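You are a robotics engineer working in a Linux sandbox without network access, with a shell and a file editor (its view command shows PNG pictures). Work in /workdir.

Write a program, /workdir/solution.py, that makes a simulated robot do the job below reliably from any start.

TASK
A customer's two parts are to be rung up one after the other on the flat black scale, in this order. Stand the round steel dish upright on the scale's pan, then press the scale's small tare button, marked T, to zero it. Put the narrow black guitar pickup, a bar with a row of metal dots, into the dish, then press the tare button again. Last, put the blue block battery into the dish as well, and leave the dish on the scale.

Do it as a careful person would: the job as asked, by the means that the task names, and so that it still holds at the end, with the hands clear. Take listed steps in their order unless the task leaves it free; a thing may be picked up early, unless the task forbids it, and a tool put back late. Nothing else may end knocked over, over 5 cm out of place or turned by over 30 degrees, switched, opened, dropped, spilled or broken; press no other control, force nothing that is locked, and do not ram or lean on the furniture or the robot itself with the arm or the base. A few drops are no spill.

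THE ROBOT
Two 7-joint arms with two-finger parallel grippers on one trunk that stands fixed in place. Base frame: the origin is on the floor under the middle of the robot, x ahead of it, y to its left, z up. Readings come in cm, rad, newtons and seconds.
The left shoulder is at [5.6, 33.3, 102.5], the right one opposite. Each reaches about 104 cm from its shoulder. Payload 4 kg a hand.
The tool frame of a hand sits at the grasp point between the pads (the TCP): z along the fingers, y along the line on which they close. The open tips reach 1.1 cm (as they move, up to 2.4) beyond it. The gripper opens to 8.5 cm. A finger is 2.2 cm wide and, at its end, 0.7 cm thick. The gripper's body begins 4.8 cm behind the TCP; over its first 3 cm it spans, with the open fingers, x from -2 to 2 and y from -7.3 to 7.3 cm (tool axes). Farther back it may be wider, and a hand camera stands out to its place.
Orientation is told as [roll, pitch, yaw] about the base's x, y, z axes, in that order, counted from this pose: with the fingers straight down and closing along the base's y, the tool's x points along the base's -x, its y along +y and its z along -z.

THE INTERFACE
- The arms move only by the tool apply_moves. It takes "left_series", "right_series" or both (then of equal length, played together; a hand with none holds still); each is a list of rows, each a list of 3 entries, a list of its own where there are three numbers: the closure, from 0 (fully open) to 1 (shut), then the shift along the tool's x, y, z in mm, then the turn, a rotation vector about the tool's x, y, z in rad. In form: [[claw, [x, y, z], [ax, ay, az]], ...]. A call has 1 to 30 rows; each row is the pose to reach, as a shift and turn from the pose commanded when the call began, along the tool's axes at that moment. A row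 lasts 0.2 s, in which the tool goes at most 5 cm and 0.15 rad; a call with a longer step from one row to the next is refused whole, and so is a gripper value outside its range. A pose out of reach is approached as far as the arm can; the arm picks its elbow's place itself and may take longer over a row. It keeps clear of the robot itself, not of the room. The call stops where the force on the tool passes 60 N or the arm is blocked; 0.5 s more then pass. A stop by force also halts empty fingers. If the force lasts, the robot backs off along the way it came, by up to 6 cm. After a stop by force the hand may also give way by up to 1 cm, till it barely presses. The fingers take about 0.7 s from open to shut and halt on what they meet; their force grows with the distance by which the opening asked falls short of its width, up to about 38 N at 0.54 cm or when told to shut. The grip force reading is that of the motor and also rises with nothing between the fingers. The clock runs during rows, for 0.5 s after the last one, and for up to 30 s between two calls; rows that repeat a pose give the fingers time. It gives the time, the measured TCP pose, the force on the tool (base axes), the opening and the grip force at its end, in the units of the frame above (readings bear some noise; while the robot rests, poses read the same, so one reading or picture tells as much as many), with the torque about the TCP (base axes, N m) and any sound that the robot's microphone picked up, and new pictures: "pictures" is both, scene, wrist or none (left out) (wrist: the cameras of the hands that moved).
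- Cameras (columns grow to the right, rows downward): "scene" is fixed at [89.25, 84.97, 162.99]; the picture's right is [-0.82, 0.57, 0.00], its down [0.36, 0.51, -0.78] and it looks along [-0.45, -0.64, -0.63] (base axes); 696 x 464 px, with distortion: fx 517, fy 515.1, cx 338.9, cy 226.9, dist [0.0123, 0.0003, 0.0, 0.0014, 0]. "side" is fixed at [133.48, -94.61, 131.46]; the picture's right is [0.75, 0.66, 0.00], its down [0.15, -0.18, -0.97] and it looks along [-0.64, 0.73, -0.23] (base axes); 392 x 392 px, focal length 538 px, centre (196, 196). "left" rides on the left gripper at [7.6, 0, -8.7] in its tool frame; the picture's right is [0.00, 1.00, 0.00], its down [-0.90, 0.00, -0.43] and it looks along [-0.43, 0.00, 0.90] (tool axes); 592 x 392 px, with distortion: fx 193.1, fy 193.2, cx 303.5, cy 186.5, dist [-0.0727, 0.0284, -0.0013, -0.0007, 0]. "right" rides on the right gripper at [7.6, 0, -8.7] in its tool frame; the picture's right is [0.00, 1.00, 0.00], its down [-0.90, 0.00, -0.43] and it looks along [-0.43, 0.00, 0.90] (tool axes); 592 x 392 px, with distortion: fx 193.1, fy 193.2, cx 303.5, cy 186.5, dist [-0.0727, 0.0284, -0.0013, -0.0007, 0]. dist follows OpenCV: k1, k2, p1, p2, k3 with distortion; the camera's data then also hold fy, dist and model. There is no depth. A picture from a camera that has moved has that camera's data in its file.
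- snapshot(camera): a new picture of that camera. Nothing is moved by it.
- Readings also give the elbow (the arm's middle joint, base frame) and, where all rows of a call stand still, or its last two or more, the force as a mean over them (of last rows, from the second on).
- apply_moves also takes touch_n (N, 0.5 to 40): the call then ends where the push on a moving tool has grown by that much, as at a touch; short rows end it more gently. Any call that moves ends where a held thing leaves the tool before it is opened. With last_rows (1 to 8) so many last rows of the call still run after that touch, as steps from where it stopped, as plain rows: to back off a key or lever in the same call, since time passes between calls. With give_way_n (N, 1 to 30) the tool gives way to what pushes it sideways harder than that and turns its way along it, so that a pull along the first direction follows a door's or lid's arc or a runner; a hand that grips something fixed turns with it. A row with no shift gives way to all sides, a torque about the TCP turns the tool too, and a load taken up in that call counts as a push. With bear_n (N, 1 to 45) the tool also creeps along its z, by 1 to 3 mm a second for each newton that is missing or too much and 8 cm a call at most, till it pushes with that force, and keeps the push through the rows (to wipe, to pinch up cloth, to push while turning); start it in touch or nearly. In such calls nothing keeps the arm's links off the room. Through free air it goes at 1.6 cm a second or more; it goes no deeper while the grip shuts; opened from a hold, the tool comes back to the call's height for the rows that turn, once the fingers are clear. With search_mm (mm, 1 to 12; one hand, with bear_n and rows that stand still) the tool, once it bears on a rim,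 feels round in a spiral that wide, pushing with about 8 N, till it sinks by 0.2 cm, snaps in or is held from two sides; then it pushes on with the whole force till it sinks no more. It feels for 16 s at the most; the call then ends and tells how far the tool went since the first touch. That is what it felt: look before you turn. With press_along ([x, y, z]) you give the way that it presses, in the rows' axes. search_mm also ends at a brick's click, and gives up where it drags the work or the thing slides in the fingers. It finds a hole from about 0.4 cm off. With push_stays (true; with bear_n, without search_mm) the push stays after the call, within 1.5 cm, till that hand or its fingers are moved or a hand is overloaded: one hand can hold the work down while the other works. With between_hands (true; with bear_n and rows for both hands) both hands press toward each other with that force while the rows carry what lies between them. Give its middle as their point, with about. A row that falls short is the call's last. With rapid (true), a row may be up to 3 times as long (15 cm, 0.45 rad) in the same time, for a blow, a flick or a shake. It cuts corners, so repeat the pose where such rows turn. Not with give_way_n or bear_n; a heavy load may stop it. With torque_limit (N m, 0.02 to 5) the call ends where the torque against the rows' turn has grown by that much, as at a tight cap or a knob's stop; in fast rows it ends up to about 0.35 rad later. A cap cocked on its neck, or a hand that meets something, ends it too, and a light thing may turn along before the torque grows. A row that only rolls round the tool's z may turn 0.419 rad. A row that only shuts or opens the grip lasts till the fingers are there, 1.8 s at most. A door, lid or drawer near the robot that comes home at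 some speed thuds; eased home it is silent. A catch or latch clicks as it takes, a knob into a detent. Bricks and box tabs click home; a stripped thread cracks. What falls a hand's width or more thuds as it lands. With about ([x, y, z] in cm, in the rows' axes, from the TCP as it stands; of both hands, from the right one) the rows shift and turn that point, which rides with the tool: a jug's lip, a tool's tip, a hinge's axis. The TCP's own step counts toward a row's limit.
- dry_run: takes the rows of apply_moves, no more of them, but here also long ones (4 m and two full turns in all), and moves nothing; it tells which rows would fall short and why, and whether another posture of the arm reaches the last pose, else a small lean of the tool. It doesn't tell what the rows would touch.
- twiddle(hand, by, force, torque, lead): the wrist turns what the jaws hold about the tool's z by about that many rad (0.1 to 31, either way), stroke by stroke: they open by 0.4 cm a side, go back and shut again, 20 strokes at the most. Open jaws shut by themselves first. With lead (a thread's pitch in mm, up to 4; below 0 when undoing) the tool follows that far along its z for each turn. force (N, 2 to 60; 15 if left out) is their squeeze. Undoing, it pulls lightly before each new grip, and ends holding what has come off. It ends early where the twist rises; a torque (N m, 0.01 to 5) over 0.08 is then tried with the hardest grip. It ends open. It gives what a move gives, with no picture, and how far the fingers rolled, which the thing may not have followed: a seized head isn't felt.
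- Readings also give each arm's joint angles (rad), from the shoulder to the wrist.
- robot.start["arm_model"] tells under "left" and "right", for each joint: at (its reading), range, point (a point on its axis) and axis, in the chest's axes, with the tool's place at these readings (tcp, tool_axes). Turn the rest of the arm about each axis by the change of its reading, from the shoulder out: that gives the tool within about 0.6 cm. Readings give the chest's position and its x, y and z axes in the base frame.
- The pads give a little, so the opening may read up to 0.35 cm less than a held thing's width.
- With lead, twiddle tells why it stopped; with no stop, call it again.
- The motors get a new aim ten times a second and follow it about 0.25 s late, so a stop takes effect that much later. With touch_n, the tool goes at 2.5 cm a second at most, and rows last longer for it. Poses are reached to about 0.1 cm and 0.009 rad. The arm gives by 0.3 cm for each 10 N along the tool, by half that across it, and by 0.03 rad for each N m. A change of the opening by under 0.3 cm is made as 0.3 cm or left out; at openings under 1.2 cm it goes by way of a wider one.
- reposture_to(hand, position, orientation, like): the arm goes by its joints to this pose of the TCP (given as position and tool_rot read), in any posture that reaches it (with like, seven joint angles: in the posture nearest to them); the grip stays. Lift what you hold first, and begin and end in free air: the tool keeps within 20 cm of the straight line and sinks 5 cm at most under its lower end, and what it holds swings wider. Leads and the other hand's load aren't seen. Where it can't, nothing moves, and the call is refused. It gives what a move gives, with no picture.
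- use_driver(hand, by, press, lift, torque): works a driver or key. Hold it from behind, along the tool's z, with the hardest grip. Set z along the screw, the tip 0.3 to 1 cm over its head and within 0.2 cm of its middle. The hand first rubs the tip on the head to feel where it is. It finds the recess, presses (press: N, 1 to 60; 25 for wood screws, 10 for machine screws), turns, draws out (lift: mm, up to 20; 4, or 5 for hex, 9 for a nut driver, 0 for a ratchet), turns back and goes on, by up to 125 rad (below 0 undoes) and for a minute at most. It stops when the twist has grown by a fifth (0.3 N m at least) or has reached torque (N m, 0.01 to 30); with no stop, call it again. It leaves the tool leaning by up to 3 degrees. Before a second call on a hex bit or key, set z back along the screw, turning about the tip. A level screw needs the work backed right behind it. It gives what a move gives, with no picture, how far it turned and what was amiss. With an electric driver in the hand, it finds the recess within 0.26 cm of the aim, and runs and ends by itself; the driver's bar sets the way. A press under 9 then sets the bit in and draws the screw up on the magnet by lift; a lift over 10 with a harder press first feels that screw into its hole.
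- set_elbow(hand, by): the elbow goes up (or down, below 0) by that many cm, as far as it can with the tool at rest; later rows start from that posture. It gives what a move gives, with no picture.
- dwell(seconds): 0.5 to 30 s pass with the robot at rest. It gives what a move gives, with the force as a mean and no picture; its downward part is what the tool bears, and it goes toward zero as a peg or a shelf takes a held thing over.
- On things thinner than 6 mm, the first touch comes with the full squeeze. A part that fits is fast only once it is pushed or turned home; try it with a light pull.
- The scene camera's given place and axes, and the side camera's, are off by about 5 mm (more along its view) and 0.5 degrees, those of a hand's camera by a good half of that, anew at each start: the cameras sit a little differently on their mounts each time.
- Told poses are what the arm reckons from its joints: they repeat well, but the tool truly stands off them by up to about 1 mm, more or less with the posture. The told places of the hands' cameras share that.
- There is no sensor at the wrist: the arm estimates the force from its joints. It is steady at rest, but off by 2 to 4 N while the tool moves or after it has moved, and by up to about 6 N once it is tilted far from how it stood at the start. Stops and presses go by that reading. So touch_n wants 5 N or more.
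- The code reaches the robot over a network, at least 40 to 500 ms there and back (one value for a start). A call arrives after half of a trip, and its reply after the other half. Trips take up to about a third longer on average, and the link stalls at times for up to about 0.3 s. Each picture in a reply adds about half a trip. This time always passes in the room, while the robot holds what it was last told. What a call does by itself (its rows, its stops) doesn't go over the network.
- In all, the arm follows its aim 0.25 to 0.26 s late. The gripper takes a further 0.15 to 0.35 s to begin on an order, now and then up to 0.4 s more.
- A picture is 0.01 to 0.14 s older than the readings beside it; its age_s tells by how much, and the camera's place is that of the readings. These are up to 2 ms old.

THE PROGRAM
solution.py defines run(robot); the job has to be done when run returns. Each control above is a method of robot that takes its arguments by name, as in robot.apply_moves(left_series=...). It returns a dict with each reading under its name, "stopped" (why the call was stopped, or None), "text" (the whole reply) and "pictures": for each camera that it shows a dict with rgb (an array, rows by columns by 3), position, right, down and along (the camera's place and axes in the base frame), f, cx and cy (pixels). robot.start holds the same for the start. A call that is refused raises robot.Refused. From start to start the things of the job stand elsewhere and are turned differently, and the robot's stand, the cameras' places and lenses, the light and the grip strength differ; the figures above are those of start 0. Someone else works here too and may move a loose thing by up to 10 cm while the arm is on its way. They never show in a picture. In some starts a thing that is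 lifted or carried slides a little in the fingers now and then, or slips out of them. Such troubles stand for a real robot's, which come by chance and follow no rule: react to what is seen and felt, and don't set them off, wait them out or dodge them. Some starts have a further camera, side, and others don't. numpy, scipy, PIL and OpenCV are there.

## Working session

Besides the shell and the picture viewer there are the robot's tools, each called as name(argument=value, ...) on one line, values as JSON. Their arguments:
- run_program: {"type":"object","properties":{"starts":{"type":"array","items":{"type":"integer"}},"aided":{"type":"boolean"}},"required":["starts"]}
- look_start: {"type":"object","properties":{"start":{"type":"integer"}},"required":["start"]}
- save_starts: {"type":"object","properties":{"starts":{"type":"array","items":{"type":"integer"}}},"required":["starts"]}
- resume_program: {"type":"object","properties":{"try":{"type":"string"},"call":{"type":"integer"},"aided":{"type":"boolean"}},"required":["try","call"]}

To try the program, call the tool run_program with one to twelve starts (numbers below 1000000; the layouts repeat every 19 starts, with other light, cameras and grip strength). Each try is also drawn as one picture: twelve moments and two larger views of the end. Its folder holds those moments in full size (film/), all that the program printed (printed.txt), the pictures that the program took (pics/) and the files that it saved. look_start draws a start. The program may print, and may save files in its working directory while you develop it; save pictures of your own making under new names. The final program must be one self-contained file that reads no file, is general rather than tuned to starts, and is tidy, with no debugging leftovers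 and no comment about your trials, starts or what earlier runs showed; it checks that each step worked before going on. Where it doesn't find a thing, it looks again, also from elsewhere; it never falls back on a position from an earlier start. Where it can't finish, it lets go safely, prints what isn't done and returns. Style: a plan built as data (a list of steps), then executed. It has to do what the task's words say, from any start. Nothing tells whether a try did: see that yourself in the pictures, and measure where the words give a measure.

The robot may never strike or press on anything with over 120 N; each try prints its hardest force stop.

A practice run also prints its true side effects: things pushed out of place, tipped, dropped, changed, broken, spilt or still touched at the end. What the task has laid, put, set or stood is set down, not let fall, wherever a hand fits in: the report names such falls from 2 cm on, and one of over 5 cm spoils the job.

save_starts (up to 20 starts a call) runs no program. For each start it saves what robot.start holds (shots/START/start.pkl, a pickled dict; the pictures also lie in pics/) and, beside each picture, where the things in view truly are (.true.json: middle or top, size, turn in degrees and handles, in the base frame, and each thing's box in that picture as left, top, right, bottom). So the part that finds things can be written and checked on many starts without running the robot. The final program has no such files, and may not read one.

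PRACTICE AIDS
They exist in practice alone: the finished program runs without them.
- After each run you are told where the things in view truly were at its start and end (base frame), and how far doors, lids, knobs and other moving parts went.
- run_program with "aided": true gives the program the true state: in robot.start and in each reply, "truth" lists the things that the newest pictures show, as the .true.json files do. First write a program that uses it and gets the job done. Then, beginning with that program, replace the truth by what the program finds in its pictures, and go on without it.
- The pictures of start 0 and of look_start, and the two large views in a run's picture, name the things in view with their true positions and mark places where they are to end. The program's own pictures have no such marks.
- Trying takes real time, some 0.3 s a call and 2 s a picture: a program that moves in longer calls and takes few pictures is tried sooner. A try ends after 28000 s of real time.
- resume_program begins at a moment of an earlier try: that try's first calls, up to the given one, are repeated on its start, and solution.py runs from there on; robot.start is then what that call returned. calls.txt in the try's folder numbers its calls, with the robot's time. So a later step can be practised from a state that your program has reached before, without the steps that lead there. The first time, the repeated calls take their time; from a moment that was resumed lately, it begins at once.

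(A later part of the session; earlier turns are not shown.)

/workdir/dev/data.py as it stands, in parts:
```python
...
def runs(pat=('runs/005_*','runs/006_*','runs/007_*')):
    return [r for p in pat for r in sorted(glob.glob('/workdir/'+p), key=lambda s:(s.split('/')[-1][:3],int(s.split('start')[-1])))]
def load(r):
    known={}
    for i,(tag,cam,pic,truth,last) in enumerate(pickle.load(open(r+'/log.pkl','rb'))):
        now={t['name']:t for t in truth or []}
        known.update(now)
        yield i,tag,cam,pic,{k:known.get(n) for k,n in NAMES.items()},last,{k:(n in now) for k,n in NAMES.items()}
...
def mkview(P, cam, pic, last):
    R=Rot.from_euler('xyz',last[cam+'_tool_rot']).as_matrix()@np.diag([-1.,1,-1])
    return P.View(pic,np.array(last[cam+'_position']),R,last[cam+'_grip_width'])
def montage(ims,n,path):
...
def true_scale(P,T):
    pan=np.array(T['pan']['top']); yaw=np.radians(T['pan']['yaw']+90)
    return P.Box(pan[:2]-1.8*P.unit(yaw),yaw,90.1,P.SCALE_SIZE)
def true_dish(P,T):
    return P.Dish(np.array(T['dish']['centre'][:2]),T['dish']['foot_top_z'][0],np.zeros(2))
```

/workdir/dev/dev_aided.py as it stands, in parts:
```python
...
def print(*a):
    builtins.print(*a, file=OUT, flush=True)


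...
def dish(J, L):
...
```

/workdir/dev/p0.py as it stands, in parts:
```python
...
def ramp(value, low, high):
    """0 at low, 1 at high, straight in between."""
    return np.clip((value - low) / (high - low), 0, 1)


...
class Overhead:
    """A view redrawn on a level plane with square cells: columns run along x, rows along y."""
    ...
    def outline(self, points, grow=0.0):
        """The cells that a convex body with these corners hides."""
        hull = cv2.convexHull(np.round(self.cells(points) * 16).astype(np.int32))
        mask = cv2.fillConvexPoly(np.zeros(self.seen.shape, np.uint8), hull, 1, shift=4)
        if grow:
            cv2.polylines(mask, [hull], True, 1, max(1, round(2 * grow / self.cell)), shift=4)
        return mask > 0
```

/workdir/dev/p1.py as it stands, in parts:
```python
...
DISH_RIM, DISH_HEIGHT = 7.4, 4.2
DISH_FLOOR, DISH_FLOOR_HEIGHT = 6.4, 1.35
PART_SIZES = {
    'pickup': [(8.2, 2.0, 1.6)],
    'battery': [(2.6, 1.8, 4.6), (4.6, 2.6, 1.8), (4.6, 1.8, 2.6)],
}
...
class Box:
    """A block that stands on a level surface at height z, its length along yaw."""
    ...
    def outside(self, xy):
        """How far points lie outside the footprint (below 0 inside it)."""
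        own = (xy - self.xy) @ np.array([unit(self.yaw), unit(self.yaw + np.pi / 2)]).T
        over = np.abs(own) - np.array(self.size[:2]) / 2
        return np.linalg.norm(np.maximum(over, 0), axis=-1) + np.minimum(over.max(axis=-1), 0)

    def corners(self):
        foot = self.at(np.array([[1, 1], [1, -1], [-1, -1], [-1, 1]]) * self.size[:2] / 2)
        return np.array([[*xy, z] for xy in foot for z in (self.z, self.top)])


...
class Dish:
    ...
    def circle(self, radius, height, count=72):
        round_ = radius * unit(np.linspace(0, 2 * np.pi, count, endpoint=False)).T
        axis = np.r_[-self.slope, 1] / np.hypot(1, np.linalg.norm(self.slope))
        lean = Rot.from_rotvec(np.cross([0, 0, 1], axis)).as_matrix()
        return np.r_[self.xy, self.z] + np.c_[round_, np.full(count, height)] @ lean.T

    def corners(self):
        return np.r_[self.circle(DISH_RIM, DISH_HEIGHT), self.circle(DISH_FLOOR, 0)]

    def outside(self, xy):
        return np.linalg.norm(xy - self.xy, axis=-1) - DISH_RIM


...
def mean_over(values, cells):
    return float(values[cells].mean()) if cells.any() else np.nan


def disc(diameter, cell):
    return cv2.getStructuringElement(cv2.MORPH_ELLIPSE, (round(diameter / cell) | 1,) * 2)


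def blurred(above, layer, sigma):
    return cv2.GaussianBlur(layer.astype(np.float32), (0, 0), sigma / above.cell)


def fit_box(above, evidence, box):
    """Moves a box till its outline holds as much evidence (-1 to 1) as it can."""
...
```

```bash
cd /workdir && cat > dev/p2.py <<'E'
from p1 import *


def support(xy, scale, dish):
    """The height of what a small thing at xy lies on."""
    if dish.outside(xy) < -0.5:
        return dish.z + DISH_FLOOR_HEIGHT
    return scale.top if scale.outside(xy) < 0 else scale.z


def part_likeness(above, name, scale, dish):
    """How much each cell looks like the part (0 to 1), and the cells where that can be told."""
    taken = above.outline(scale.corners(), 0.3) | above.outline(dish.corners(), 0.3)
    seen = above.seen > 0
    by_blue = cv2.dilate(cv2.morphologyEx(above.blue, cv2.MORPH_OPEN, disc(0.3, above.cell)), disc(2.0, above.cell))
    if name == 'battery':
        like = np.maximum(above.blue, above.grey * by_blue * ~taken)
        return cv2.morphologyEx(like, cv2.MORPH_CLOSE, disc(1.5, above.cell)), seen
    bowl = (above.outline(dish.circle(DISH_FLOOR - 0.3, DISH_FLOOR_HEIGHT))
            & above.outline(dish.circle(DISH_RIM - 0.5, DISH_HEIGHT)))
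    shade = above.light / (cv2.morphologyEx(above.light, cv2.MORPH_CLOSE, disc(3.5, above.cell)) + 0.01)
    like = np.where(bowl, ramp(shade, 0.8, 0.55), above.grey * ramp(above.light, 1.0, 0.7)) * (1 - by_blue)
    return cv2.morphologyEx(like, cv2.MORPH_CLOSE, disc(0.9, above.cell)), seen & (bowl | ~taken)


def fit_part(view, name, scale, dish, xy):
    """The resting pose near xy that explains the picture best, and how well it does (0 to 1)."""
    z = support(xy, scale, dish)
    above = Overhead(view, xy, 8, z + 1.5, 0.08)
    like, known = part_likeness(above, name, scale, dish)
    evidence = blurred(above, (2 * like - 1) * known, 0.12)
    fits = []
    for size in PART_SIZES[name]:
        middle = view.eye[:2] + (xy - view.eye[:2]) * (view.eye[2] - z - size[2] / 2) / (view.eye[2] - above.z)
        guesses = [Box(middle, yaw, z, size) for yaw in np.radians(np.arange(0, 180, 10))]
        guesses.sort(key=lambda box: -evidence[above.outline(box.corners())].sum())
        fits += [fit_box(above, evidence, box) for box in guesses[:3]]
    part, _ = max(fits, key=lambda fit: fit[1])
    body = above.outline(part.corners())
    around = above.outline(part.corners(), 1.2) & ~body & known
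    shown = (body & known).sum() / max(body.sum(), 1)
    inside, beyond = like[body & known].sum(), like[around].sum()
    fit_part.info = (shown, mean_over(like, body & known), mean_over(like, around), mean_over(above.grey, around), mean_over(above.light, around),mean_over(above.light, body))
    fit_part.dbg = (above, like, known)
    return part, inside / ((body & known).sum() + beyond + 1) * min(shown / 0.8, 1)


def find_part(view, name, scale, dish, centre, half):
    """The pickup or the battery, or None."""
    above = Overhead(view, centre, half + 5, scale.z + 1.5, 0.2)
    like, known = part_likeness(above, name, scale, dish)
    count, _, stats, middles = cv2.connectedComponentsWithStats(((like > 0.5) & known).astype(np.uint8))
    fits = []
    for blob in range(1, count):
        xy = above.corner + middles[blob] * above.cell
        if 2 < stats[blob, cv2.CC_STAT_AREA] * above.cell ** 2 < 60:
            rise = support(xy, scale, dish) - scale.z
            xy = xy + (view.eye[:2] - xy) * rise / (view.eye[2] - above.z)
            fits.append((*fit_part(view, name, scale, dish, xy), fit_part.info, fit_part.dbg))
    return sorted(fits, key=lambda fit: -fit[1])
E
cat > dev/e_part.py <<'E'
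import sys,time; sys.path.insert(0,'dev')
from data import *; import p2 as P, cv2, collections
np.set_printoptions(precision=2,suppress=True,linewidth=200)
name=sys.argv[1]; full={'pickup':'spare guitar pickup','battery':'block battery'}[name]
S=collections.defaultdict(list); ims=[]
t0=time.time();n=0
for r in runs():
  for i,tag,cam,pic,T,last,vis in load(r):
    if tag in('survey','look '+full,'hover '+full,'at '+full,'in '+full,'in block battery'):
        v=mkview(P,cam,pic,last); ts=true_scale(P,T); td=true_dish(P,T); n+=1
        fits=P.find_part(v,name,ts,td,[68,-10],np.array([20,45]))
        t=T[name]; c=np.array(t['centre']); h=t['foot_top_z'][1]-t['foot_top_z'][0]; found=False
        for p,q,info,(o,like,known) in fits:
            e=p.xy-c[:2]; good=np.linalg.norm(e)<2 and not found; found|=good
            yaw=t['yaw']+(90 if name=='battery' and h<3 else 0)
            de=(np.degrees(p.yaw)-yaw+90)%180-90
            S[tag if good else 'FALSE',cam].append(np.r_[e,de,p.size[2]-h,q,info])
            if cam=='right' and good and (abs(de)>10 or q<0.65 or abs(p.size[2]-h)>0.5) or (not good and q>0.45):
                print(len(ims)//2,r[-11:],i,tag,good,p.xy,np.r_[e,de,p.size[2]-h,q],np.array(info))
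                a=o.rgb.astype(np.uint8).copy(); cs,_=cv2.findContours(o.outline(p.corners()).astype(np.uint8),0,1); cv2.drawContours(a,cs,-1,(0,255,0),1)
                ims+=[a,np.dstack([like,like,~known])*255]
        if not found and cam=='right': print('MISSED',r[-11:],i,tag,c)
print((time.time()-t0)/n)
for k,a in sorted(S.items()):
    a=np.array(a); print(k,len(a))
    print('  mean',np.nanmean(a,0),'\n  min ',np.nanmin(a,0),'\n  max ',np.nanmax(a,0))
if ims: montage(ims[:56],8,name+'.png')
E
python dev/e_part.py pickup > /tmp/a.txt 2>&1 & python dev/e_part.py battery > /tmp/b.txt 2>&1; wait; cat /tmp/a.txt /tmp/b.txt
```

```text
0 /005_start0 0 survey False [ 48.62 -16.78] [-22.38  -1.98  15.57  -0.     0.68] [1.   0.87 0.41 0.46 0.73 0.74]
1 /005_start0 0 survey False [38.96 28.15] [-32.04  42.95 -36.62  -0.     0.52] [1.   1.   0.86 0.86 0.41 0.36]
2 /005_start0 1 survey True [ 70.7  -14.29] [-0.3   0.51  0.33 -0.    0.64] [1.   0.65 0.01 0.02 1.07 0.61]
3 /005_start0 1 survey False [ 64.71 -64.46] [ -6.29 -49.66  15.    -0.     0.53] [1.   0.99 0.98 0.97 0.7  0.7 ]
4 /005_start0 1 survey False [ 38.51 -22.48] [-32.49  -7.68  76.62  -0.     0.47] [1.   1.   0.95 0.94 0.34 0.37]
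5 /005_start0 16 at spare guitar pickup True [ 65.98 -21.26] [-0.62  0.24  5.1  -0.    0.23] [0.24 0.82 0.03 0.03 0.64 0.18]
6 /005_start0 17 look spare guitar pickup False [ 50.37 -17.87] [-16.23   3.63 -77.    -0.     0.68] [0.77 0.99 0.53 0.52 0.43 0.36]
7 /005_start0 22 look spare guitar pickup False [ 49.68 -15.01] [-16.52   2.59 -55.23  -0.     0.66] [0.78 0.99 0.62 0.61 0.37 0.35]
8 /005_start0 27 in spare guitar pickup False [50.26  0.29] [-18.24  -6.81  45.86  -0.     0.62] [0.93 1.   0.64 0.63 0.47 0.34]
9 /005_start0 48 in block battery False [50.14  0.27] [-18.06  -7.13  49.81  -0.     0.61] [0.94 1.   0.66 0.65 0.46 0.35]
10 /006_start1 4 survey False [ 48.6 -17.8] [-26.4   -0.3  -30.52  -0.     0.59] [0.72 0.75 0.2  0.24 0.71 0.77]
11 /006_start1 4 survey False [38.49 27.97] [-36.51  45.47 -89.38  -0.     0.55] [1.   1.   0.87 0.87 0.39 0.42]
12 /006_start1 5 survey False [42.91 -9.5 ] [-32.09   8.   -68.42  -0.     0.51] [0.53 0.88 0.11 0.2  0.71 0.6 ]
13 /006_start1 5 survey False [ 38.4  -22.74] [-36.6   -5.24  36.42  -0.     0.5 ] [1.   1.   0.91 0.89 0.36 0.39]
14 /006_start1 18 look spare guitar pickup False [48.2   6.71] [-26.8   24.21 -62.53  -0.     0.46] [0.5  0.97 0.21 0.21 0.61 0.32]
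15 /006_start1 19 hover spare guitar pickup False [46.67  0.98] [-28.33  18.48  -8.25  -0.     0.79] [0.89 0.98 0.62 0.58 0.35 0.28]
16 /006_start1 23 in spare guitar pickup False [49.51 -3.6 ] [-19.39  -6.    20.42  -0.     0.55] [0.98 1.   0.79 0.76 0.42 0.36]
17 /006_start1 23 in spare guitar pickup False [ 61.13 -43.06] [ -7.77 -45.46  50.9   -0.     0.48] [0.53 0.89 0.21 0.21 0.61 0.3 ]
18 /006_start1 33 in block battery False [49.64 -3.52] [-19.26  -5.92  20.42  -0.     0.56] [0.98 1.   0.77 0.74 0.45 0.36]
19 /006_start2 4 survey False [37.9  27.53] [-22.7   47.13  65.    -0.     0.51] [1.   1.   0.93 0.91 0.34 0.37]
20 /006_start2 4 survey False [ 42.75 -18.9 ] [-17.85   0.7  -45.    -0.     0.48] [0.62 0.73 0.22 0.24 0.63 0.76]
21 /006_start2 5 survey False [ 38.69 -23.48] [-21.91  -3.88  16.62  -0.     0.48] [1.   1.   0.88 0.85 0.38 0.38]
22 /006_start2 20 look spare guitar pickup False [ 45.61 -16.99] [-14.99   2.61  11.29  -0.     0.59] [0.78 0.99 0.63 0.57 0.44 0.35]
23 /006_start2 21 hover spare guitar pickup False [38.24 -5.66] [-22.36  13.94  44.52  -0.     0.65] [1.   1.   1.   0.98 0.36 0.4 ]
24 /006_start2 22 at spare guitar pickup False [43.52 -9.22] [-17.08  10.38  -1.77  -0.     0.64] [0.99 1.   0.94 0.89 0.33 0.37]
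25 /006_start2 25 in spare guitar pickup False [45.05 -7.56] [-18.75  -4.66  28.19  -0.     0.59] [0.96 0.98 0.62 0.58 0.45 0.34]
26 /006_start2 35 in block battery False [44.93 -7.55] [-18.87  -4.65  28.19  -0.     0.58] [0.97 0.98 0.65 0.6  0.42 0.33]
27 /006_start3 4 survey False [40.42 28.29] [-35.58  73.09 -51.85  -0.     0.5 ] [0.99 1.   0.82 0.83 0.62 0.52]
28 /006_start3 5 survey True [ 77.06 -45.05] [ 1.06 -0.25 -7.57 -0.    0.59] [1.   0.6  0.01 0.01 0.91 0.4 ]
29 /006_start3 5 survey False [ 39.09 -23.37] [-36.91  21.43  52.04  -0.     0.46] [1.   1.   0.95 0.95 0.41 0.43]
30 /006_start3 23 in spare guitar pickup False [54.41 -6.99] [-19.49  -4.19  49.62  -0.     0.59] [0.95 1.   0.71 0.71 0.45 0.39]
31 /006_start3 33 in block battery False [54.5  -7.09] [-19.4   -4.29  49.62  -0.     0.6 ] [0.96 0.99 0.7  0.7  0.45 0.39]
32 /006_start4 4 survey False [ 48.61 -17.83] [-14.79  13.67 -17.    -0.     0.57] [0.9  0.64 0.17 0.27 0.74 0.8 ]
33 /006_start4 4 survey False [38.   27.45] [-25.4   58.95 -87.    -0.     0.53] [1.   1.   0.91 0.91 0.37 0.39]
34 /006_start4 5 survey False [ 38.22 -22.19] [-25.18   9.31  51.38  -0.     0.47] [1.   1.   0.98 0.96 0.33 0.35]
35 /006_start4 18 look spare guitar pickup False [ 47.92 -25.54] [-15.48   5.96  71.87  -0.     0.7 ] [0.81 0.99 0.6  0.59 0.4  0.31]
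36 /006_start4 19 hover spare guitar pickup False [42.69 -7.16] [-20.71  24.34  73.    -0.     0.66] [0.68 0.95 0.41 0.4  0.46 0.18]
37 /006_start4 19 hover spare guitar pickup False [ 71.02 -57.28] [  7.62 -25.78 -15.95  -0.     0.52] [0.72 0.7  0.27 0.49 0.89 0.8 ]
38 /006_start4 23 in spare guitar pickup False [50.34 -3.7 ] [-18.36  -5.7   38.81  -0.     0.59] [0.96 1.   0.69 0.68 0.48 0.35]
39 /006_start4 33 in block battery False [50.3  -3.72] [-18.4   -5.72  38.81  -0.     0.58] [0.98 1.   0.7  0.69 0.47 0.36]
40 /006_start5 4 survey False [38.04 27.97] [-20.96  60.27   0.62  -0.     0.54] [1.   1.   0.87 0.87 0.46 0.49]
41 /006_start5 5 survey False [ 38.6 -22.5] [-20.4    9.8  -39.38  -0.     0.47] [1.   1.   0.97 0.95 0.35 0.39]
42 /006_start5 18 look spare guitar pickup False [ 68.09 -62.71] [  9.09 -30.41  69.96  -0.     0.63] [1.   0.9  0.53 0.65 0.83 0.74]
43 /006_start5 18 look spare guitar pickup False [ 44.73 -26.78] [-14.27   5.52 -66.24  -0.     0.62] [0.83 0.99 0.69 0.67 0.43 0.37]
44 /006_start5 19 hover spare guitar pickup False [ 48.56 -32.45] [-10.44  -0.15  45.86  -0.     0.47] [0.56 0.98 0.3  0.29 0.63 0.45]
45 /006_start5 20 at spare guitar pickup False [ 41.71 -36.06] [-17.29  -3.76  -3.75  -0.     0.66] [0.99 0.99 0.76 0.76 0.38 0.27]
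46 /006_start5 23 in spare guitar pickup False [49.9  -7.32] [-19.2   -4.62  36.04  -0.     0.59] [0.95 1.   0.72 0.71 0.49 0.36]
47 /006_start5 33 in block battery False [49.86 -7.33] [-19.24  -4.63  34.9   -0.     0.59] [0.94 1.   0.71 0.7  0.49 0.36]
48 /006_start6 4 survey False [ 48.41 -16.97] [-27.99  14.63  69.48  -0.     0.59] [0.86 0.66 0.18 0.27 0.73 0.81]
49 /006_start6 4 survey False [38.06 28.01] [-38.34  59.61   0.62  -0.     0.54] [1.   1.   0.87 0.87 0.38 0.41]
50 /006_start6 5 survey True [ 75.72 -31.3 ] [-0.68  0.3   5.77 -0.    0.53] [1.   0.53 0.   0.   0.97 0.42]
51 /006_start6 5 survey False [ 38.94 -22.15] [-37.46   9.45 -47.77  -0.     0.47] [1.   1.   0.98 0.97 0.36 0.37]
52 /006_start6 21 hover spare guitar pickup False [ 47.41 -32.53] [-28.99  -0.93 -19.47  -0.     0.86] [0.79 0.99 0.27 0.25 0.47 0.12]
53 /006_start6 25 in spare guitar pickup False [50.15 -3.63] [-18.55  -5.43  44.66  -0.     0.6 ] [0.95 1.   0.66 0.66 0.47 0.35]
54 /006_start6 35 in block battery False [49.97 -3.66] [-18.73  -5.46  43.62  -0.     0.59] [0.94 1.   0.7  0.69 0.43 0.33]
55 /006_start7 4 survey False [38.29 27.93] [-33.41  67.53 -84.71  -0.     0.54] [1.   1.   0.89 0.88 0.39 0.43]
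56 /006_start7 5 survey True [ 71.13 -39.54] [-0.57  0.06 -5.19 -0.    0.56] [1.   0.56 0.   0.   0.9  0.4 ]
57 /006_start7 5 survey False [ 38.95 -22.  ] [-32.75  17.6   42.23  -0.     0.48] [1.   1.   0.99 0.97 0.37 0.36]
58 /006_start7 19 hover spare guitar pickup False [ 45.14 -14.83] [-26.56  24.77  51.18  -0.     0.74] [0.92 1.   0.75 0.72 0.42 0.41]
59 /006_start7 23 in spare guitar pickup False [44.92 -7.78] [-19.08  -4.98  29.28  -0.     0.6 ] [0.94 0.98 0.66 0.62 0.5  0.37]
60 /006_start7 33 in block battery False [44.78 -7.49] [-19.22  -4.69  29.19  -0.     0.59] [0.95 0.99 0.69 0.66 0.46 0.37]
61 /006_start8 4 survey False [38.11 27.86] [-18.69  38.36  69.13  -0.     0.56] [1.   1.   0.88 0.87 0.33 0.37]
62 /006_start8 4 survey False [ 48.64 -16.36] [ -8.16  -5.86 -52.    -0.     0.55] [1.   0.71 0.36 0.45 0.73 0.76]
63 /006_start8 5 survey False [ 68.14 -62.26] [ 11.34 -51.76 -52.    -0.     0.55] [1.   0.83 0.57 0.59 0.65 0.71]
64 /006_start8 5 survey False [ 38.94 -23.18] [-17.86 -12.68   7.04  -0.     0.48] [1.   1.   0.91 0.87 0.33 0.34]
65 /006_start8 18 look spare guitar pickup False [ 43.3  -10.44] [-13.5    0.06 -13.44  -0.     0.57] [0.99 0.99 0.63 0.58 0.39 0.34]
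66 /006_start8 18 look spare guitar pickup False [ 51.15 -45.71] [ -5.65 -35.21  21.23  -0.     0.57] [0.86 0.7  0.36 0.51 0.86 0.8 ]
67 /006_start8 19 hover spare guitar pickup False [47.52 -4.56] [ -9.28   5.94 -43.53  -0.     0.55] [0.96 0.99 0.64 0.56 0.37 0.24]
68 /006_start8 20 at spare guitar pickup False [41.24 -1.81] [-16.26  17.99  30.07  -0.     0.73] [0.98 1.   0.7  0.59 0.32 0.25]
MISSED /006_start8 20 at spare guitar pickup [ 57.5 -19.8  90.9]
69 /006_start8 21 look spare guitar pickup False [ 43.49 -17.59] [-14.01   2.21 -22.2   -0.     0.57] [0.99 0.98 0.72 0.66 0.35 0.35]
70 /006_start8 22 hover spare guitar pickup False [ 48.12 -12.19] [ -9.38   7.61 -38.18  -0.     0.57] [0.99 0.99 0.63 0.53 0.36 0.23]
71 /006_start8 23 at spare guitar pickup False [41.74 -9.7 ] [-15.76  10.1   24.83  -0.     0.76] [0.9  0.99 0.66 0.56 0.33 0.24]
72 /006_start8 26 in spare guitar pickup False [50.31  0.03] [-18.49  -7.07  26.9   -0.     0.56] [0.98 1.   0.76 0.72 0.41 0.31]
73 /006_start8 36 in block battery False [50.41  0.14] [-18.39  -6.96  33.76  -0.     0.56] [0.98 1.   0.76 0.72 0.39 0.31]
74 /006_start9 4 survey False [ 48.52 -18.02] [-8.78  7.48  4.   -0.    0.61] [0.66 0.85 0.21 0.22 0.67 0.73]
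75 /006_start9 4 survey False [38.96 28.21] [-18.34  53.71 -43.34  -0.     0.53] [1.   1.   0.86 0.86 0.43 0.35]
76 /006_start9 5 survey False [ 38.84 -22.19] [-18.46   3.31  72.38  -0.     0.47] [1.   1.   0.98 0.97 0.31 0.35]
77 /006_start9 18 look spare guitar pickup False [ 43.48 -22.1 ] [-13.82   3.4   34.    -0.     0.59] [0.96 0.98 0.63 0.61 0.41 0.37]
78 /006_start9 19 hover spare guitar pickup False [ 52.75 -23.83] [ -4.55   1.67 -20.28  -0.     0.6 ] [1.   0.88 0.34 0.32 0.54 0.39]
MISSED /006_start9 19 hover spare guitar pickup [ 57.3 -25.5  90.9]
79 /006_start9 23 in spare guitar pickup False [49.84 -3.7 ] [-18.76  -5.4   40.42  -0.     0.57] [0.96 1.   0.78 0.77 0.38 0.32]
80 /006_start9 33 in block battery False [50.18 -3.71] [-18.42  -5.41  36.71  -0.     0.58] [0.97 1.   0.71 0.7  0.45 0.33]
81 007_start10 4 survey False [ 52.95 -17.91] [-26.85   9.59  39.48  -0.     0.7 ] [0.82 0.82 0.26 0.27 0.65 0.72]
82 007_start10 4 survey False [38.5  27.71] [-41.3   55.21 -19.38  -0.     0.53] [1.   1.   0.92 0.92 0.36 0.39]
83 007_start10 5 survey True [ 79.48 -27.36] [-0.32  0.14  6.42 -0.    0.52] [1.   0.52 0.   0.   0.97 0.43]
84 007_start10 5 survey False [ 39.4  -22.19] [-40.4    5.31 -77.77  -0.     0.46] [1.   1.   0.99 0.98 0.36 0.35]
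MISSED 007_start10 20 at spare guitar pickup [ 79.  -18.2  90.9]
85 007_start10 26 in spare guitar pickup False [53.07 -3.37] [-20.43  -5.37  80.29  -0.     0.67] [0.96 0.99 0.69 0.68 0.33 0.32]
86 007_start10 36 in block battery False [53.1  -3.49] [-20.4   -5.49  86.58  -0.     0.7 ] [0.96 0.98 0.63 0.62 0.34 0.32]
87 007_start11 4 survey False [38.32 27.69] [-26.08  58.89 -72.58  -0.     0.54] [1.   1.   0.89 0.89 0.51 0.49]
88 007_start11 5 survey False [ 41.07 -22.84] [-23.33   8.36  51.62  -0.     0.5 ] [1.   0.98 0.77 0.77 0.46 0.39]
89 007_start11 5 survey True [ 64.57 -30.59] [ 0.17  0.61 -1.62 -0.    0.49] [1.   0.49 0.   0.   0.93 0.49]
90 007_start11 18 look spare guitar pickup False [ 49.7 -25.8] [-14.7    5.4   25.33  -0.     0.65] [0.81 0.97 0.58 0.57 0.46 0.41]
91 007_start11 23 in spare guitar pickup False [54.36 -3.25] [-19.44  -5.45  40.81  -0.     0.61] [0.95 1.   0.66 0.65 0.41 0.37]
92 007_start11 33 in block battery False [54.46 -3.35] [-19.34  -5.55  40.89  -0.     0.61] [0.97 0.99 0.66 0.65 0.41 0.37]
93 007_start12 4 survey False [38.28 27.88] [-21.22  72.08  25.62  -0.     0.55] [1.   1.   0.86 0.86 0.39 0.42]
94 007_start12 5 survey True [ 59.37 -43.51] [-0.13  0.69  7.14 -0.    0.51] [1.   0.51 0.   0.   0.87 0.47]
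95 007_start12 5 survey False [ 38.99 -22.23] [-20.51  21.97 -36.    -0.     0.47] [1.   1.   0.98 0.97 0.36 0.38]
96 007_start12 18 look spare guitar pickup False [ 45.39 -34.92] [-14.11   9.28 -19.23  -0.     0.72] [0.86 0.99 0.59 0.59 0.45 0.35]
97 007_start12 18 look spare guitar pickup True [ 59.41 -43.95] [-0.09  0.25  0.37 -0.    0.64] [1.   0.64 0.   0.   0.85 0.46]
98 007_start12 19 hover spare guitar pickup False [ 51.12 -42.3 ] [ -8.38   1.9  -88.66  -0.     0.62] [0.7  0.98 0.41 0.4  0.64 0.36]
99 007_start12 20 at spare guitar pickup False [ 42.25 -43.3 ] [-17.25   0.9   -6.    -0.     0.68] [1.   1.   0.68 0.68 0.41 0.25]
100 007_start12 23 in spare guitar pickup False [50.02 -6.86] [-18.58  -3.86  33.42  -0.     0.58] [0.94 1.   0.73 0.72 0.47 0.36]
101 007_start12 33 in block battery False [49.92 -6.92] [-18.68  -3.92  33.42  -0.     0.58] [0.93 1.   0.74 0.73 0.46 0.36]
102 007_start13 4 survey False [ 49.17 -16.3 ] [-26.63   5.9  -45.    -0.     0.62] [1.   0.74 0.3  0.36 0.72 0.75]
103 007_start13 4 survey False [38.32 27.76] [-37.48  49.96  71.37  -0.     0.55] [1.   1.   0.85 0.85 0.36 0.41]
104 007_start13 5 survey False [ 69.23 -64.18] [ -6.57 -41.98 -34.04  -0.     0.52] [1.   0.99 0.98 0.99 0.68 0.69]
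105 007_start13 5 survey False [ 39.52 -22.31] [-36.28  -0.11  18.23  -0.     0.46] [1.   1.   0.98 0.97 0.37 0.38]
106 007_start13 21 hover spare guitar pickup False [47.21 -9.96] [-28.59  12.24  -2.25  -0.     0.75] [0.93 0.96 0.63 0.58 0.32 0.22]
107 007_start13 25 in spare guitar pickup False [50.34 -0.02] [-18.06  -6.92  42.75  -0.     0.58] [0.98 1.   0.71 0.7  0.45 0.37]
108 007_start13 35 in block battery False [50.26  0.01] [-18.14  -6.89  50.09  -0.     0.58] [0.98 1.   0.75 0.74 0.41 0.37]
109 007_start14 4 survey False [ 48.42 -17.39] [-24.78  -2.89  68.    -0.     0.64] [0.94 0.74 0.22 0.26 0.69 0.75]
110 007_start14 4 survey False [38.73 28.38] [-34.47  42.88  13.33  -0.     0.54] [1.   1.   0.84 0.84 0.41 0.38]
111 007_start14 5 survey True [ 73.16 -14.75] [-0.04 -0.25  0.1  -0.    0.63] [1.   0.64 0.   0.01 1.01 0.55]
112 007_start14 5 survey False [ 39.21 -22.26] [-33.99  -7.76 -48.77  -0.     0.48] [1.   1.   0.97 0.96 0.32 0.33]
113 007_start14 23 in spare guitar pickup False [50.09 -3.47] [-18.51  -5.47  36.23  -0.     0.57] [0.96 1.   0.74 0.73 0.41 0.32]
114 007_start14 33 in block battery False [49.94 -3.61] [-18.66  -5.61  28.81  -0.     0.57] [0.98 1.   0.72 0.72 0.42 0.33]
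115 007_start15 4 survey False [ 47.62 -17.96] [-10.88  15.54  -7.43  -0.     0.65] [0.77 0.8  0.28 0.28 0.61 0.68]
116 007_start15 4 survey False [38.45 27.8 ] [-20.05  61.3  -66.38  -0.     0.54] [1.   1.   0.89 0.89 0.33 0.36]
117 007_start15 5 survey False [ 38.76 -22.32] [-19.74  11.18  55.23  -0.     0.47] [1.   1.   0.98 0.97 0.33 0.36]
118 007_start15 18 look spare guitar pickup False [ 44.66 -27.8 ] [-13.84   5.7   37.33  -0.     0.61] [0.84 0.99 0.68 0.67 0.43 0.37]
119 007_start15 21 look spare guitar pickup False [ 50.44 -23.98] [-15.76   5.52  89.    -0.     0.69] [0.82 0.99 0.59 0.58 0.39 0.33]
120 007_start15 26 look spare guitar pickup False [ 50.41 -23.95] [-15.69   5.45  88.43  -0.     0.72] [0.81 0.99 0.56 0.56 0.41 0.34]
121 007_start15 32 look spare guitar pickup False [ 50.52 -19.77] [-15.88   4.03  83.    -0.     0.69] [0.8  0.99 0.58 0.58 0.4  0.33]
122 007_start15 37 in spare guitar pickup False [50.23 -3.83] [-18.27  -5.63  38.81  -0.     0.6 ] [0.97 1.   0.68 0.68 0.48 0.35]
123 007_start15 47 in block battery False [50.33 -3.59] [-18.17  -5.39  41.95  -0.     0.6 ] [0.96 1.   0.68 0.67 0.47 0.35]
124 007_start16 4 survey False [ 48.37 -17.86] [-24.23  20.44  84.48  -0.     0.6 ] [0.75 0.72 0.18 0.22 0.67 0.75]
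125 007_start16 4 survey False [38.42 27.9 ] [-34.18  66.2   25.62  -0.     0.55] [1.   1.   0.87 0.86 0.41 0.43]
126 007_start16 5 survey True [ 71.92 -37.26] [-0.68  1.04  7.14 -0.    0.5 ] [1.   0.5  0.   0.   0.9  0.42]
127 007_start16 5 survey False [ 39.14 -22.22] [-33.46  16.08 -32.77  -0.     0.46] [1.   1.   0.99 0.98 0.4  0.38]
128 007_start16 18 look spare guitar pickup False [ 73.38 -61.08] [  0.78 -22.78  84.    -0.     0.58] [1.   0.89 0.6  0.65 0.66 0.72]
129 007_start16 20 at spare guitar pickup False [ 50.98 -34.21] [-21.62   4.09 -14.38  -0.     0.59] [0.53 0.96 0.19 0.17 0.69 0.17]
130 007_start16 23 in spare guitar pickup False [49.92 -3.6 ] [-18.78  -5.6   43.62  -0.     0.59] [0.94 1.   0.7  0.69 0.45 0.36]
131 007_start16 33 in block battery False [50.14 -3.58] [-18.56  -5.58  44.66  -0.     0.6 ] [0.95 1.   0.66 0.65 0.47 0.36]
132 007_start17 4 survey False [38.35 27.77] [-24.45  75.37 -40.38  -0.     0.55] [1.   1.   0.86 0.84 0.39 0.41]
133 007_start17 5 survey True [ 62.71 -47.65] [-0.09 -0.05 -7.72 -0.    0.53] [1.   0.53 0.   0.   0.9  0.43]
134 007_start17 5 survey False [ 39.41 -22.18] [-23.39  25.42  81.23  -0.     0.46] [1.   1.   0.98 0.96 0.39 0.37]
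135 007_start17 25 in spare guitar pickup False [45.25 -7.63] [-18.65  -4.93  32.42  -0.     0.59] [0.96 0.98 0.65 0.6  0.46 0.34]
136 007_start17 35 in block battery False [45.18 -7.4 ] [-18.72  -4.7   35.    -0.     0.59] [0.94 1.   0.71 0.67 0.43 0.34]
137 007_start18 4 survey False [38.56 27.91] [-28.44  48.11  33.62  -0.     0.55] [1.   1.   0.87 0.87 0.43 0.45]
138 007_start18 5 survey False [ 66.16 -61.93] [ -0.84 -41.73 -88.    -0.     0.59] [1.   0.93 0.61 0.68 0.64 0.72]
139 007_start18 5 survey False [ 38.84 -22.07] [-28.16  -1.87 -24.77  -0.     0.48] [1.   1.   0.99 0.96 0.35 0.39]
140 007_start18 18 look spare guitar pickup False [ 50.97 -17.  ] [-16.03   3.2   -8.    -0.     0.6 ] [0.78 0.98 0.64 0.62 0.42 0.37]
141 007_start18 19 hover spare guitar pickup True [ 61.47 -20.25] [-0.23  0.05 -2.05 -0.    0.46] [0.49 0.8  0.04 0.04 0.92 0.51]
142 007_start18 20 look spare guitar pickup False [ 47.14 -17.93] [-14.56   2.37 -55.19  -0.     0.6 ] [0.91 0.98 0.64 0.62 0.43 0.4 ]
143 007_start18 21 hover spare guitar pickup False [ 47.99 -13.56] [-13.71   6.74  44.81  -0.     0.55] [1.   0.95 0.55 0.48 0.4  0.25]
144 007_start18 25 in spare guitar pickup False [50.15  0.07] [-18.35  -7.13  35.37  -0.     0.57] [0.98 1.   0.73 0.72 0.46 0.35]
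145 007_start18 35 in block battery False [50.35  0.08] [-18.15  -7.12  35.37  -0.     0.59] [0.97 1.   0.7  0.68 0.48 0.36]
0.10032834456517147
('FALSE', 'left') 39
  mean [-23.16  32.94   3.11  -0.     0.48   0.8    0.85   0.55   0.58   0.55   0.57] 
  min  [-41.3   -5.86 -89.38  -0.     0.     0.01   0.47   0.04   0.05   0.33   0.22] 
  max  [ 1.68 75.37 89.9  -0.    0.7   1.    1.    0.93  0.92  0.85  0.87]
('FALSE', 'right') 173
  mean [-13.49  -2.2   12.81  -0.     0.42   0.66   0.88   0.47   0.54   0.63   0.45] 
  min  [-40.4  -51.76 -88.66  -0.     0.     0.     0.     0.     0.02   0.3    0.12] 
  max  [20.31 37.58 89.   -0.    0.86  1.    1.    1.    1.    1.8   0.92]
('at spare guitar pickup', 'right') 24
  mean [ 0.11  0.1   0.25 -0.    0.77  0.97  0.81  0.02  0.02  0.78  0.4 ] 
  min  [-0.62 -0.81 -1.81 -0.    0.23  0.24  0.72  0.    0.    0.57  0.18] 
  max  [ 0.64  0.75  5.1  -0.    0.9   1.    0.99  0.1   0.09  0.98  0.63]
('hover spare guitar pickup', 'right') 26
  mean [ 0.15  0.13  0.05 -0.    0.79  0.98  0.81  0.01  0.01  0.9   0.46] 
  min  [-0.29 -0.43 -2.05 -0.    0.46  0.49  0.73  0.    0.    0.74  0.35] 
  max  [ 0.57  0.6   1.66 -0.    0.91  1.    0.97  0.04  0.05  1.02  0.62]
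('in block battery', 'right') 19
  mean [-0.04 -0.02  0.71 -0.    0.84  0.99  0.86  0.01  1.    1.56  0.88] 
  min  [-0.54 -0.39 -1.14 -0.    0.73  0.95  0.74  0.    1.    1.28  0.77] 
  max  [ 0.65  0.55  2.52 -0.    0.9   1.    0.92  0.02  1.    1.85  0.96]
('in spare guitar pickup', 'right') 19
  mean [-0.07 -0.04  0.68 -0.    0.85  0.99  0.86  0.01  1.    1.56  0.87] 
  min  [-0.54 -0.43 -1.14 -0.    0.79  0.94  0.8   0.    1.    1.28  0.78] 
  max  [ 0.79  0.57  1.81 -0.    0.91  1.    0.95  0.04  1.    1.84  0.96]
('look spare guitar pickup', 'right') 27
  mean [-0.12  0.14  0.07 -0.    0.78  1.    0.79  0.    0.    0.91  0.49] 
  min  [-0.74 -0.22 -2.48 -0.    0.64  1.    0.64  0.    0.    0.79  0.4 ] 
  max  [ 0.51  0.48  2.   -0.    0.91  1.    0.94  0.02  0.03  1.01  0.57]
('survey', 'left') 5
  mean [ 0.89 -0.17 11.79 -0.    0.36  0.68  0.49  0.05  0.05  0.74  0.45] 
  min  [  0.54  -0.91 -27.1   -0.     0.22   0.34   0.42   0.02   0.02   0.59   0.35] 
  max  [ 1.54  1.01 50.81 -0.    0.48  0.97  0.55  0.1   0.09  0.82  0.53]
('survey', 'right') 19
  mean [-0.02  0.14  0.13 -0.    0.63  1.    0.63  0.    0.01  0.97  0.51] 
  min  [-0.68 -0.56 -7.72 -0.    0.49  1.    0.49  0.    0.    0.87  0.4 ] 
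  max  [ 1.06  1.04  7.14 -0.    0.79  1.    0.81  0.01  0.03  1.1   0.72]
0 /005_start0 38 look block battery False [ 92.79 -52.81] [ 16.29 -23.51  49.87   0.9    0.57] [1.   1.   0.81 0.94 0.46 0.37]
1 /005_start0 43 look block battery False [ 92.86 -52.36] [ 16.26 -24.06  41.47   0.9    0.59] [1.   1.   0.74 0.88 0.5  0.38]
2 /005_start0 48 in block battery True [70.45  3.3 ] [-0.45  0.5  -1.66  0.9   0.89] [1.   0.9  0.01 1.   1.36 0.94]
3 /006_start1 28 look block battery False [ 73.48 -58.9 ] [ 13.28 -12.2  -76.53  -2.2    0.58] [1.   1.   0.67 0.67 0.31 0.29]
4 /006_start1 29 hover block battery False [ 73.92 -58.92] [ 13.72 -12.22  88.42  -3.     0.63] [1.   1.   0.65 0.66 0.45 0.32]
5 /006_start2 30 look block battery False [ 84.21 -62.15] [ 11.81 -21.25  39.    -0.2    0.6 ] [1.   1.   0.69 0.82 0.57 0.43]
6 /006_start4 33 in block battery True [70.85 -2.2 ] [  0.05   0.   -11.31  -0.2    0.7 ] [1.   0.71 0.01 1.   1.22 0.73]
7 /006_start5 33 in block battery True [71.   -7.13] [ -0.    -0.03 -10.78  -0.2    0.71] [1.   0.72 0.01 1.   1.16 0.69]
8 /006_start6 30 look block battery False [ 82.52 -56.98] [ 14.92 -25.78  16.53  -2.2    0.77] [1.   0.99 0.31 0.71 0.72 0.48]
9 /006_start6 35 in block battery True [70.67 -2.42] [ -0.13  -0.02 -10.22  -0.2    0.7 ] [1.   0.71 0.   1.   1.16 0.74]
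10 /006_start7 5 survey True [ 61.17 -45.18] [-0.03 -0.08 10.61 -0.2   0.8 ] [1.   0.82 0.02 0.03 0.89 0.73]
11 /006_start7 5 survey False [ 85.33 -64.33] [ 24.13 -19.23  42.68  -2.2    0.56] [1.   1.   1.   1.   0.46 0.44]
12 /006_start7 33 in block battery True [66.15 -7.08] [  0.05   0.02 -11.53  -0.2    0.73] [1.   0.74 0.01 1.   1.05 0.71]
13 /006_start8 5 survey True [ 69.25 -23.29] [  0.55   0.11 -11.39  -0.2    0.77] [1.   0.79 0.01 0.02 1.01 0.73]
14 /006_start8 31 look block battery False [ 87.36 -51.72] [ 18.66 -28.32 -58.66  -3.     0.71] [0.92 0.92 0.43 0.53 0.73 0.52]
15 /006_start9 33 in block battery True [70.77 -2.11] [  0.17   0.49 -10.22  -0.2    0.67] [1.   0.68 0.   1.   1.33 0.77]
16 007_start10 5 survey False [ 84.93 -62.66] [ 18.03 -32.16  75.    -2.2    0.56] [1.   1.   0.91 1.   0.46 0.4 ]
17 007_start10 31 look block battery False [ 84.54 -57.33] [ 17.64 -26.83  50.61  -3.     0.87] [0.81 0.94 0.09 0.59 0.78 0.5 ]
18 007_start11 28 look block battery False [ 94.64 -60.01] [ 11.94 -19.01   9.    -0.2    0.56] [1.   1.   0.84 0.98 0.47 0.44]
19 007_start11 30 at block battery False [ 94.99 -56.96] [ 12.29 -15.96   8.89  -3.     0.77] [0.69 0.92 0.04 0.53 0.87 0.56]
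20 007_start12 5 survey False [ 84.82 -62.96] [ 22.12 -25.66  86.22  -0.2    0.55] [1.   1.   0.98 0.98 0.48 0.45]
21 007_start12 28 look block battery False [ 78.98 -62.02] [ 16.28 -24.72   9.71  -3.     0.55] [0.53 0.95 0.14 0.61 0.8  0.48]
22 007_start12 33 in block battery True [70.4  -7.57] [ -0.1    0.03 -14.    -0.2    0.62] [1.   0.62 0.   1.   1.1  0.75]
23 007_start13 35 in block battery True [71.27  2.79] [  0.47   0.09 -11.    -0.2    0.7 ] [1.   0.71 0.01 1.   1.31 0.79]
24 007_start14 28 look block battery False [ 71.24 -56.61] [ 13.74 -15.61 -17.61  -0.2    0.73] [0.81 0.98 0.34 0.36 0.52 0.33]
25 007_start14 29 hover block battery False [ 77.76 -56.45] [ 20.26 -15.45 -23.53  -2.2    0.81] [0.76 0.98 0.17 0.52 0.7  0.43]
26 007_start14 33 in block battery True [70.81 -2.1 ] [  0.11   0.2  -10.22  -0.2    0.66] [1.   0.66 0.   1.   1.18 0.75]
27 007_start15 5 survey True [ 66.3  -42.07] [ 0.5  -0.47 10.69 -0.2   0.74] [1.   0.76 0.01 0.03 0.88 0.69]
28 007_start15 42 look block battery False [ 78.02 -58.53] [ 12.22 -16.93  20.61  -0.2    0.6 ] [1.   1.   0.7  0.73 0.4  0.34]
29 007_start15 43 hover block battery False [ 84.71 -57.42] [ 18.91 -15.82 -50.95  -2.2    0.68] [1.   1.   0.49 0.74 0.63 0.44]
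30 007_start15 47 in block battery True [70.94 -2.53] [  0.24   0.07 -13.53  -0.2    0.69] [1.   0.7  0.01 1.   1.2  0.76]
31 007_start16 28 look block battery False [ 76.19 -60.04] [ 12.79 -12.94  76.66  -2.2    0.55] [1.   1.   0.78 0.77 0.31 0.3 ]
32 007_start16 29 hover block battery False [ 76.12 -57.3 ] [ 12.72 -10.2   54.13  -3.     0.82] [0.81 0.98 0.17 0.21 0.59 0.3 ]
33 007_start16 33 in block battery True [70.48 -2.2 ] [ -0.32   0.1  -10.31  -0.2    0.72] [1.   0.73 0.   1.   1.18 0.71]
34 007_start17 35 in block battery True [66.1  -7.16] [  0.1   -0.16 -12.69  -0.2    0.74] [1.   0.75 0.01 1.   1.08 0.65]
35 007_start18 30 look block battery False [ 76.84 -51.69] [ 21.24 -29.19 -13.13  -2.2    0.48] [0.47 0.97 0.18 0.43 0.83 0.49]
0.07593793074289958
('FALSE', 'right') 25
  mean [ 15.72 -19.29  16.72  -1.78   0.59   0.8    0.97   0.46   0.61   0.6    0.41] 
  min  [ 10.44 -32.16 -76.53  -3.     0.17   0.18   0.9    0.04   0.06   0.31   0.29] 
  max  [ 24.13 -10.2   88.42   0.9    0.87   1.     1.     1.     1.     0.88   0.61]
('at block battery', 'right') 21
  mean [ 0.08  0.05 -0.13 -0.17  0.89  0.99  0.91  0.01  0.01  0.77  0.48] 
  min  [-0.38 -0.37 -8.47 -0.2   0.79  0.88  0.8   0.    0.    0.66  0.38] 
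  max  [0.33 0.48 3.39 0.1  0.95 1.   0.98 0.08 0.11 0.95 0.67]
('hover block battery', 'right') 21
  mean [-0.02  0.1   0.14 -0.17  0.89  1.    0.92  0.01  0.01  0.88  0.6 ] 
  min  [-0.81 -0.38 -1.78 -0.2   0.83  0.99  0.84  0.    0.    0.79  0.45] 
  max  [0.45 0.49 3.22 0.1  0.95 1.   0.99 0.04 0.04 1.   0.81]
('in block battery', 'right') 19
  mean [ 0.12  0.19 -9.3  -0.14  0.71  1.    0.72  0.    1.    1.21  0.74] 
  min  [ -0.45  -0.16 -14.    -0.2    0.62   1.     0.62   0.     1.     1.05   0.65] 
  max  [ 0.77  0.65 -1.66  0.9   0.89  1.    0.9   0.01  1.    1.43  0.94]
('look block battery', 'right') 21
  mean [ 0.09  0.11  0.09 -0.17  0.89  1.    0.92  0.01  0.01  0.87  0.68] 
  min  [-0.44 -0.2  -4.69 -0.2   0.83  1.    0.84  0.    0.    0.77  0.59] 
  max  [0.73 0.57 4.   0.1  0.92 1.   0.98 0.04 0.04 0.97 0.85]
('survey', 'left') 3
  mean [ 0.41 -0.47 -7.45 -0.87  0.64  0.63  0.94  0.03  0.03  0.87  0.6 ] 
  min  [  0.01  -1.19 -13.87  -2.2    0.21   0.19   0.94   0.02   0.02   0.85   0.53] 
  max  [ 1.    0.04 -1.17 -0.2   0.92  1.    0.96  0.03  0.03  0.89  0.63]
('survey', 'right') 19
  mean [ 0.26  0.13  1.15 -0.2   0.84  1.    0.87  0.02  0.02  0.92  0.7 ] 
  min  [ -0.36  -0.47 -11.39  -0.2    0.72   1.     0.75   0.01   0.01   0.82   0.57] 
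  max  [ 1.03  0.64 10.69 -0.2   0.91  1.    0.96  0.05  0.05  1.02  0.94]
```

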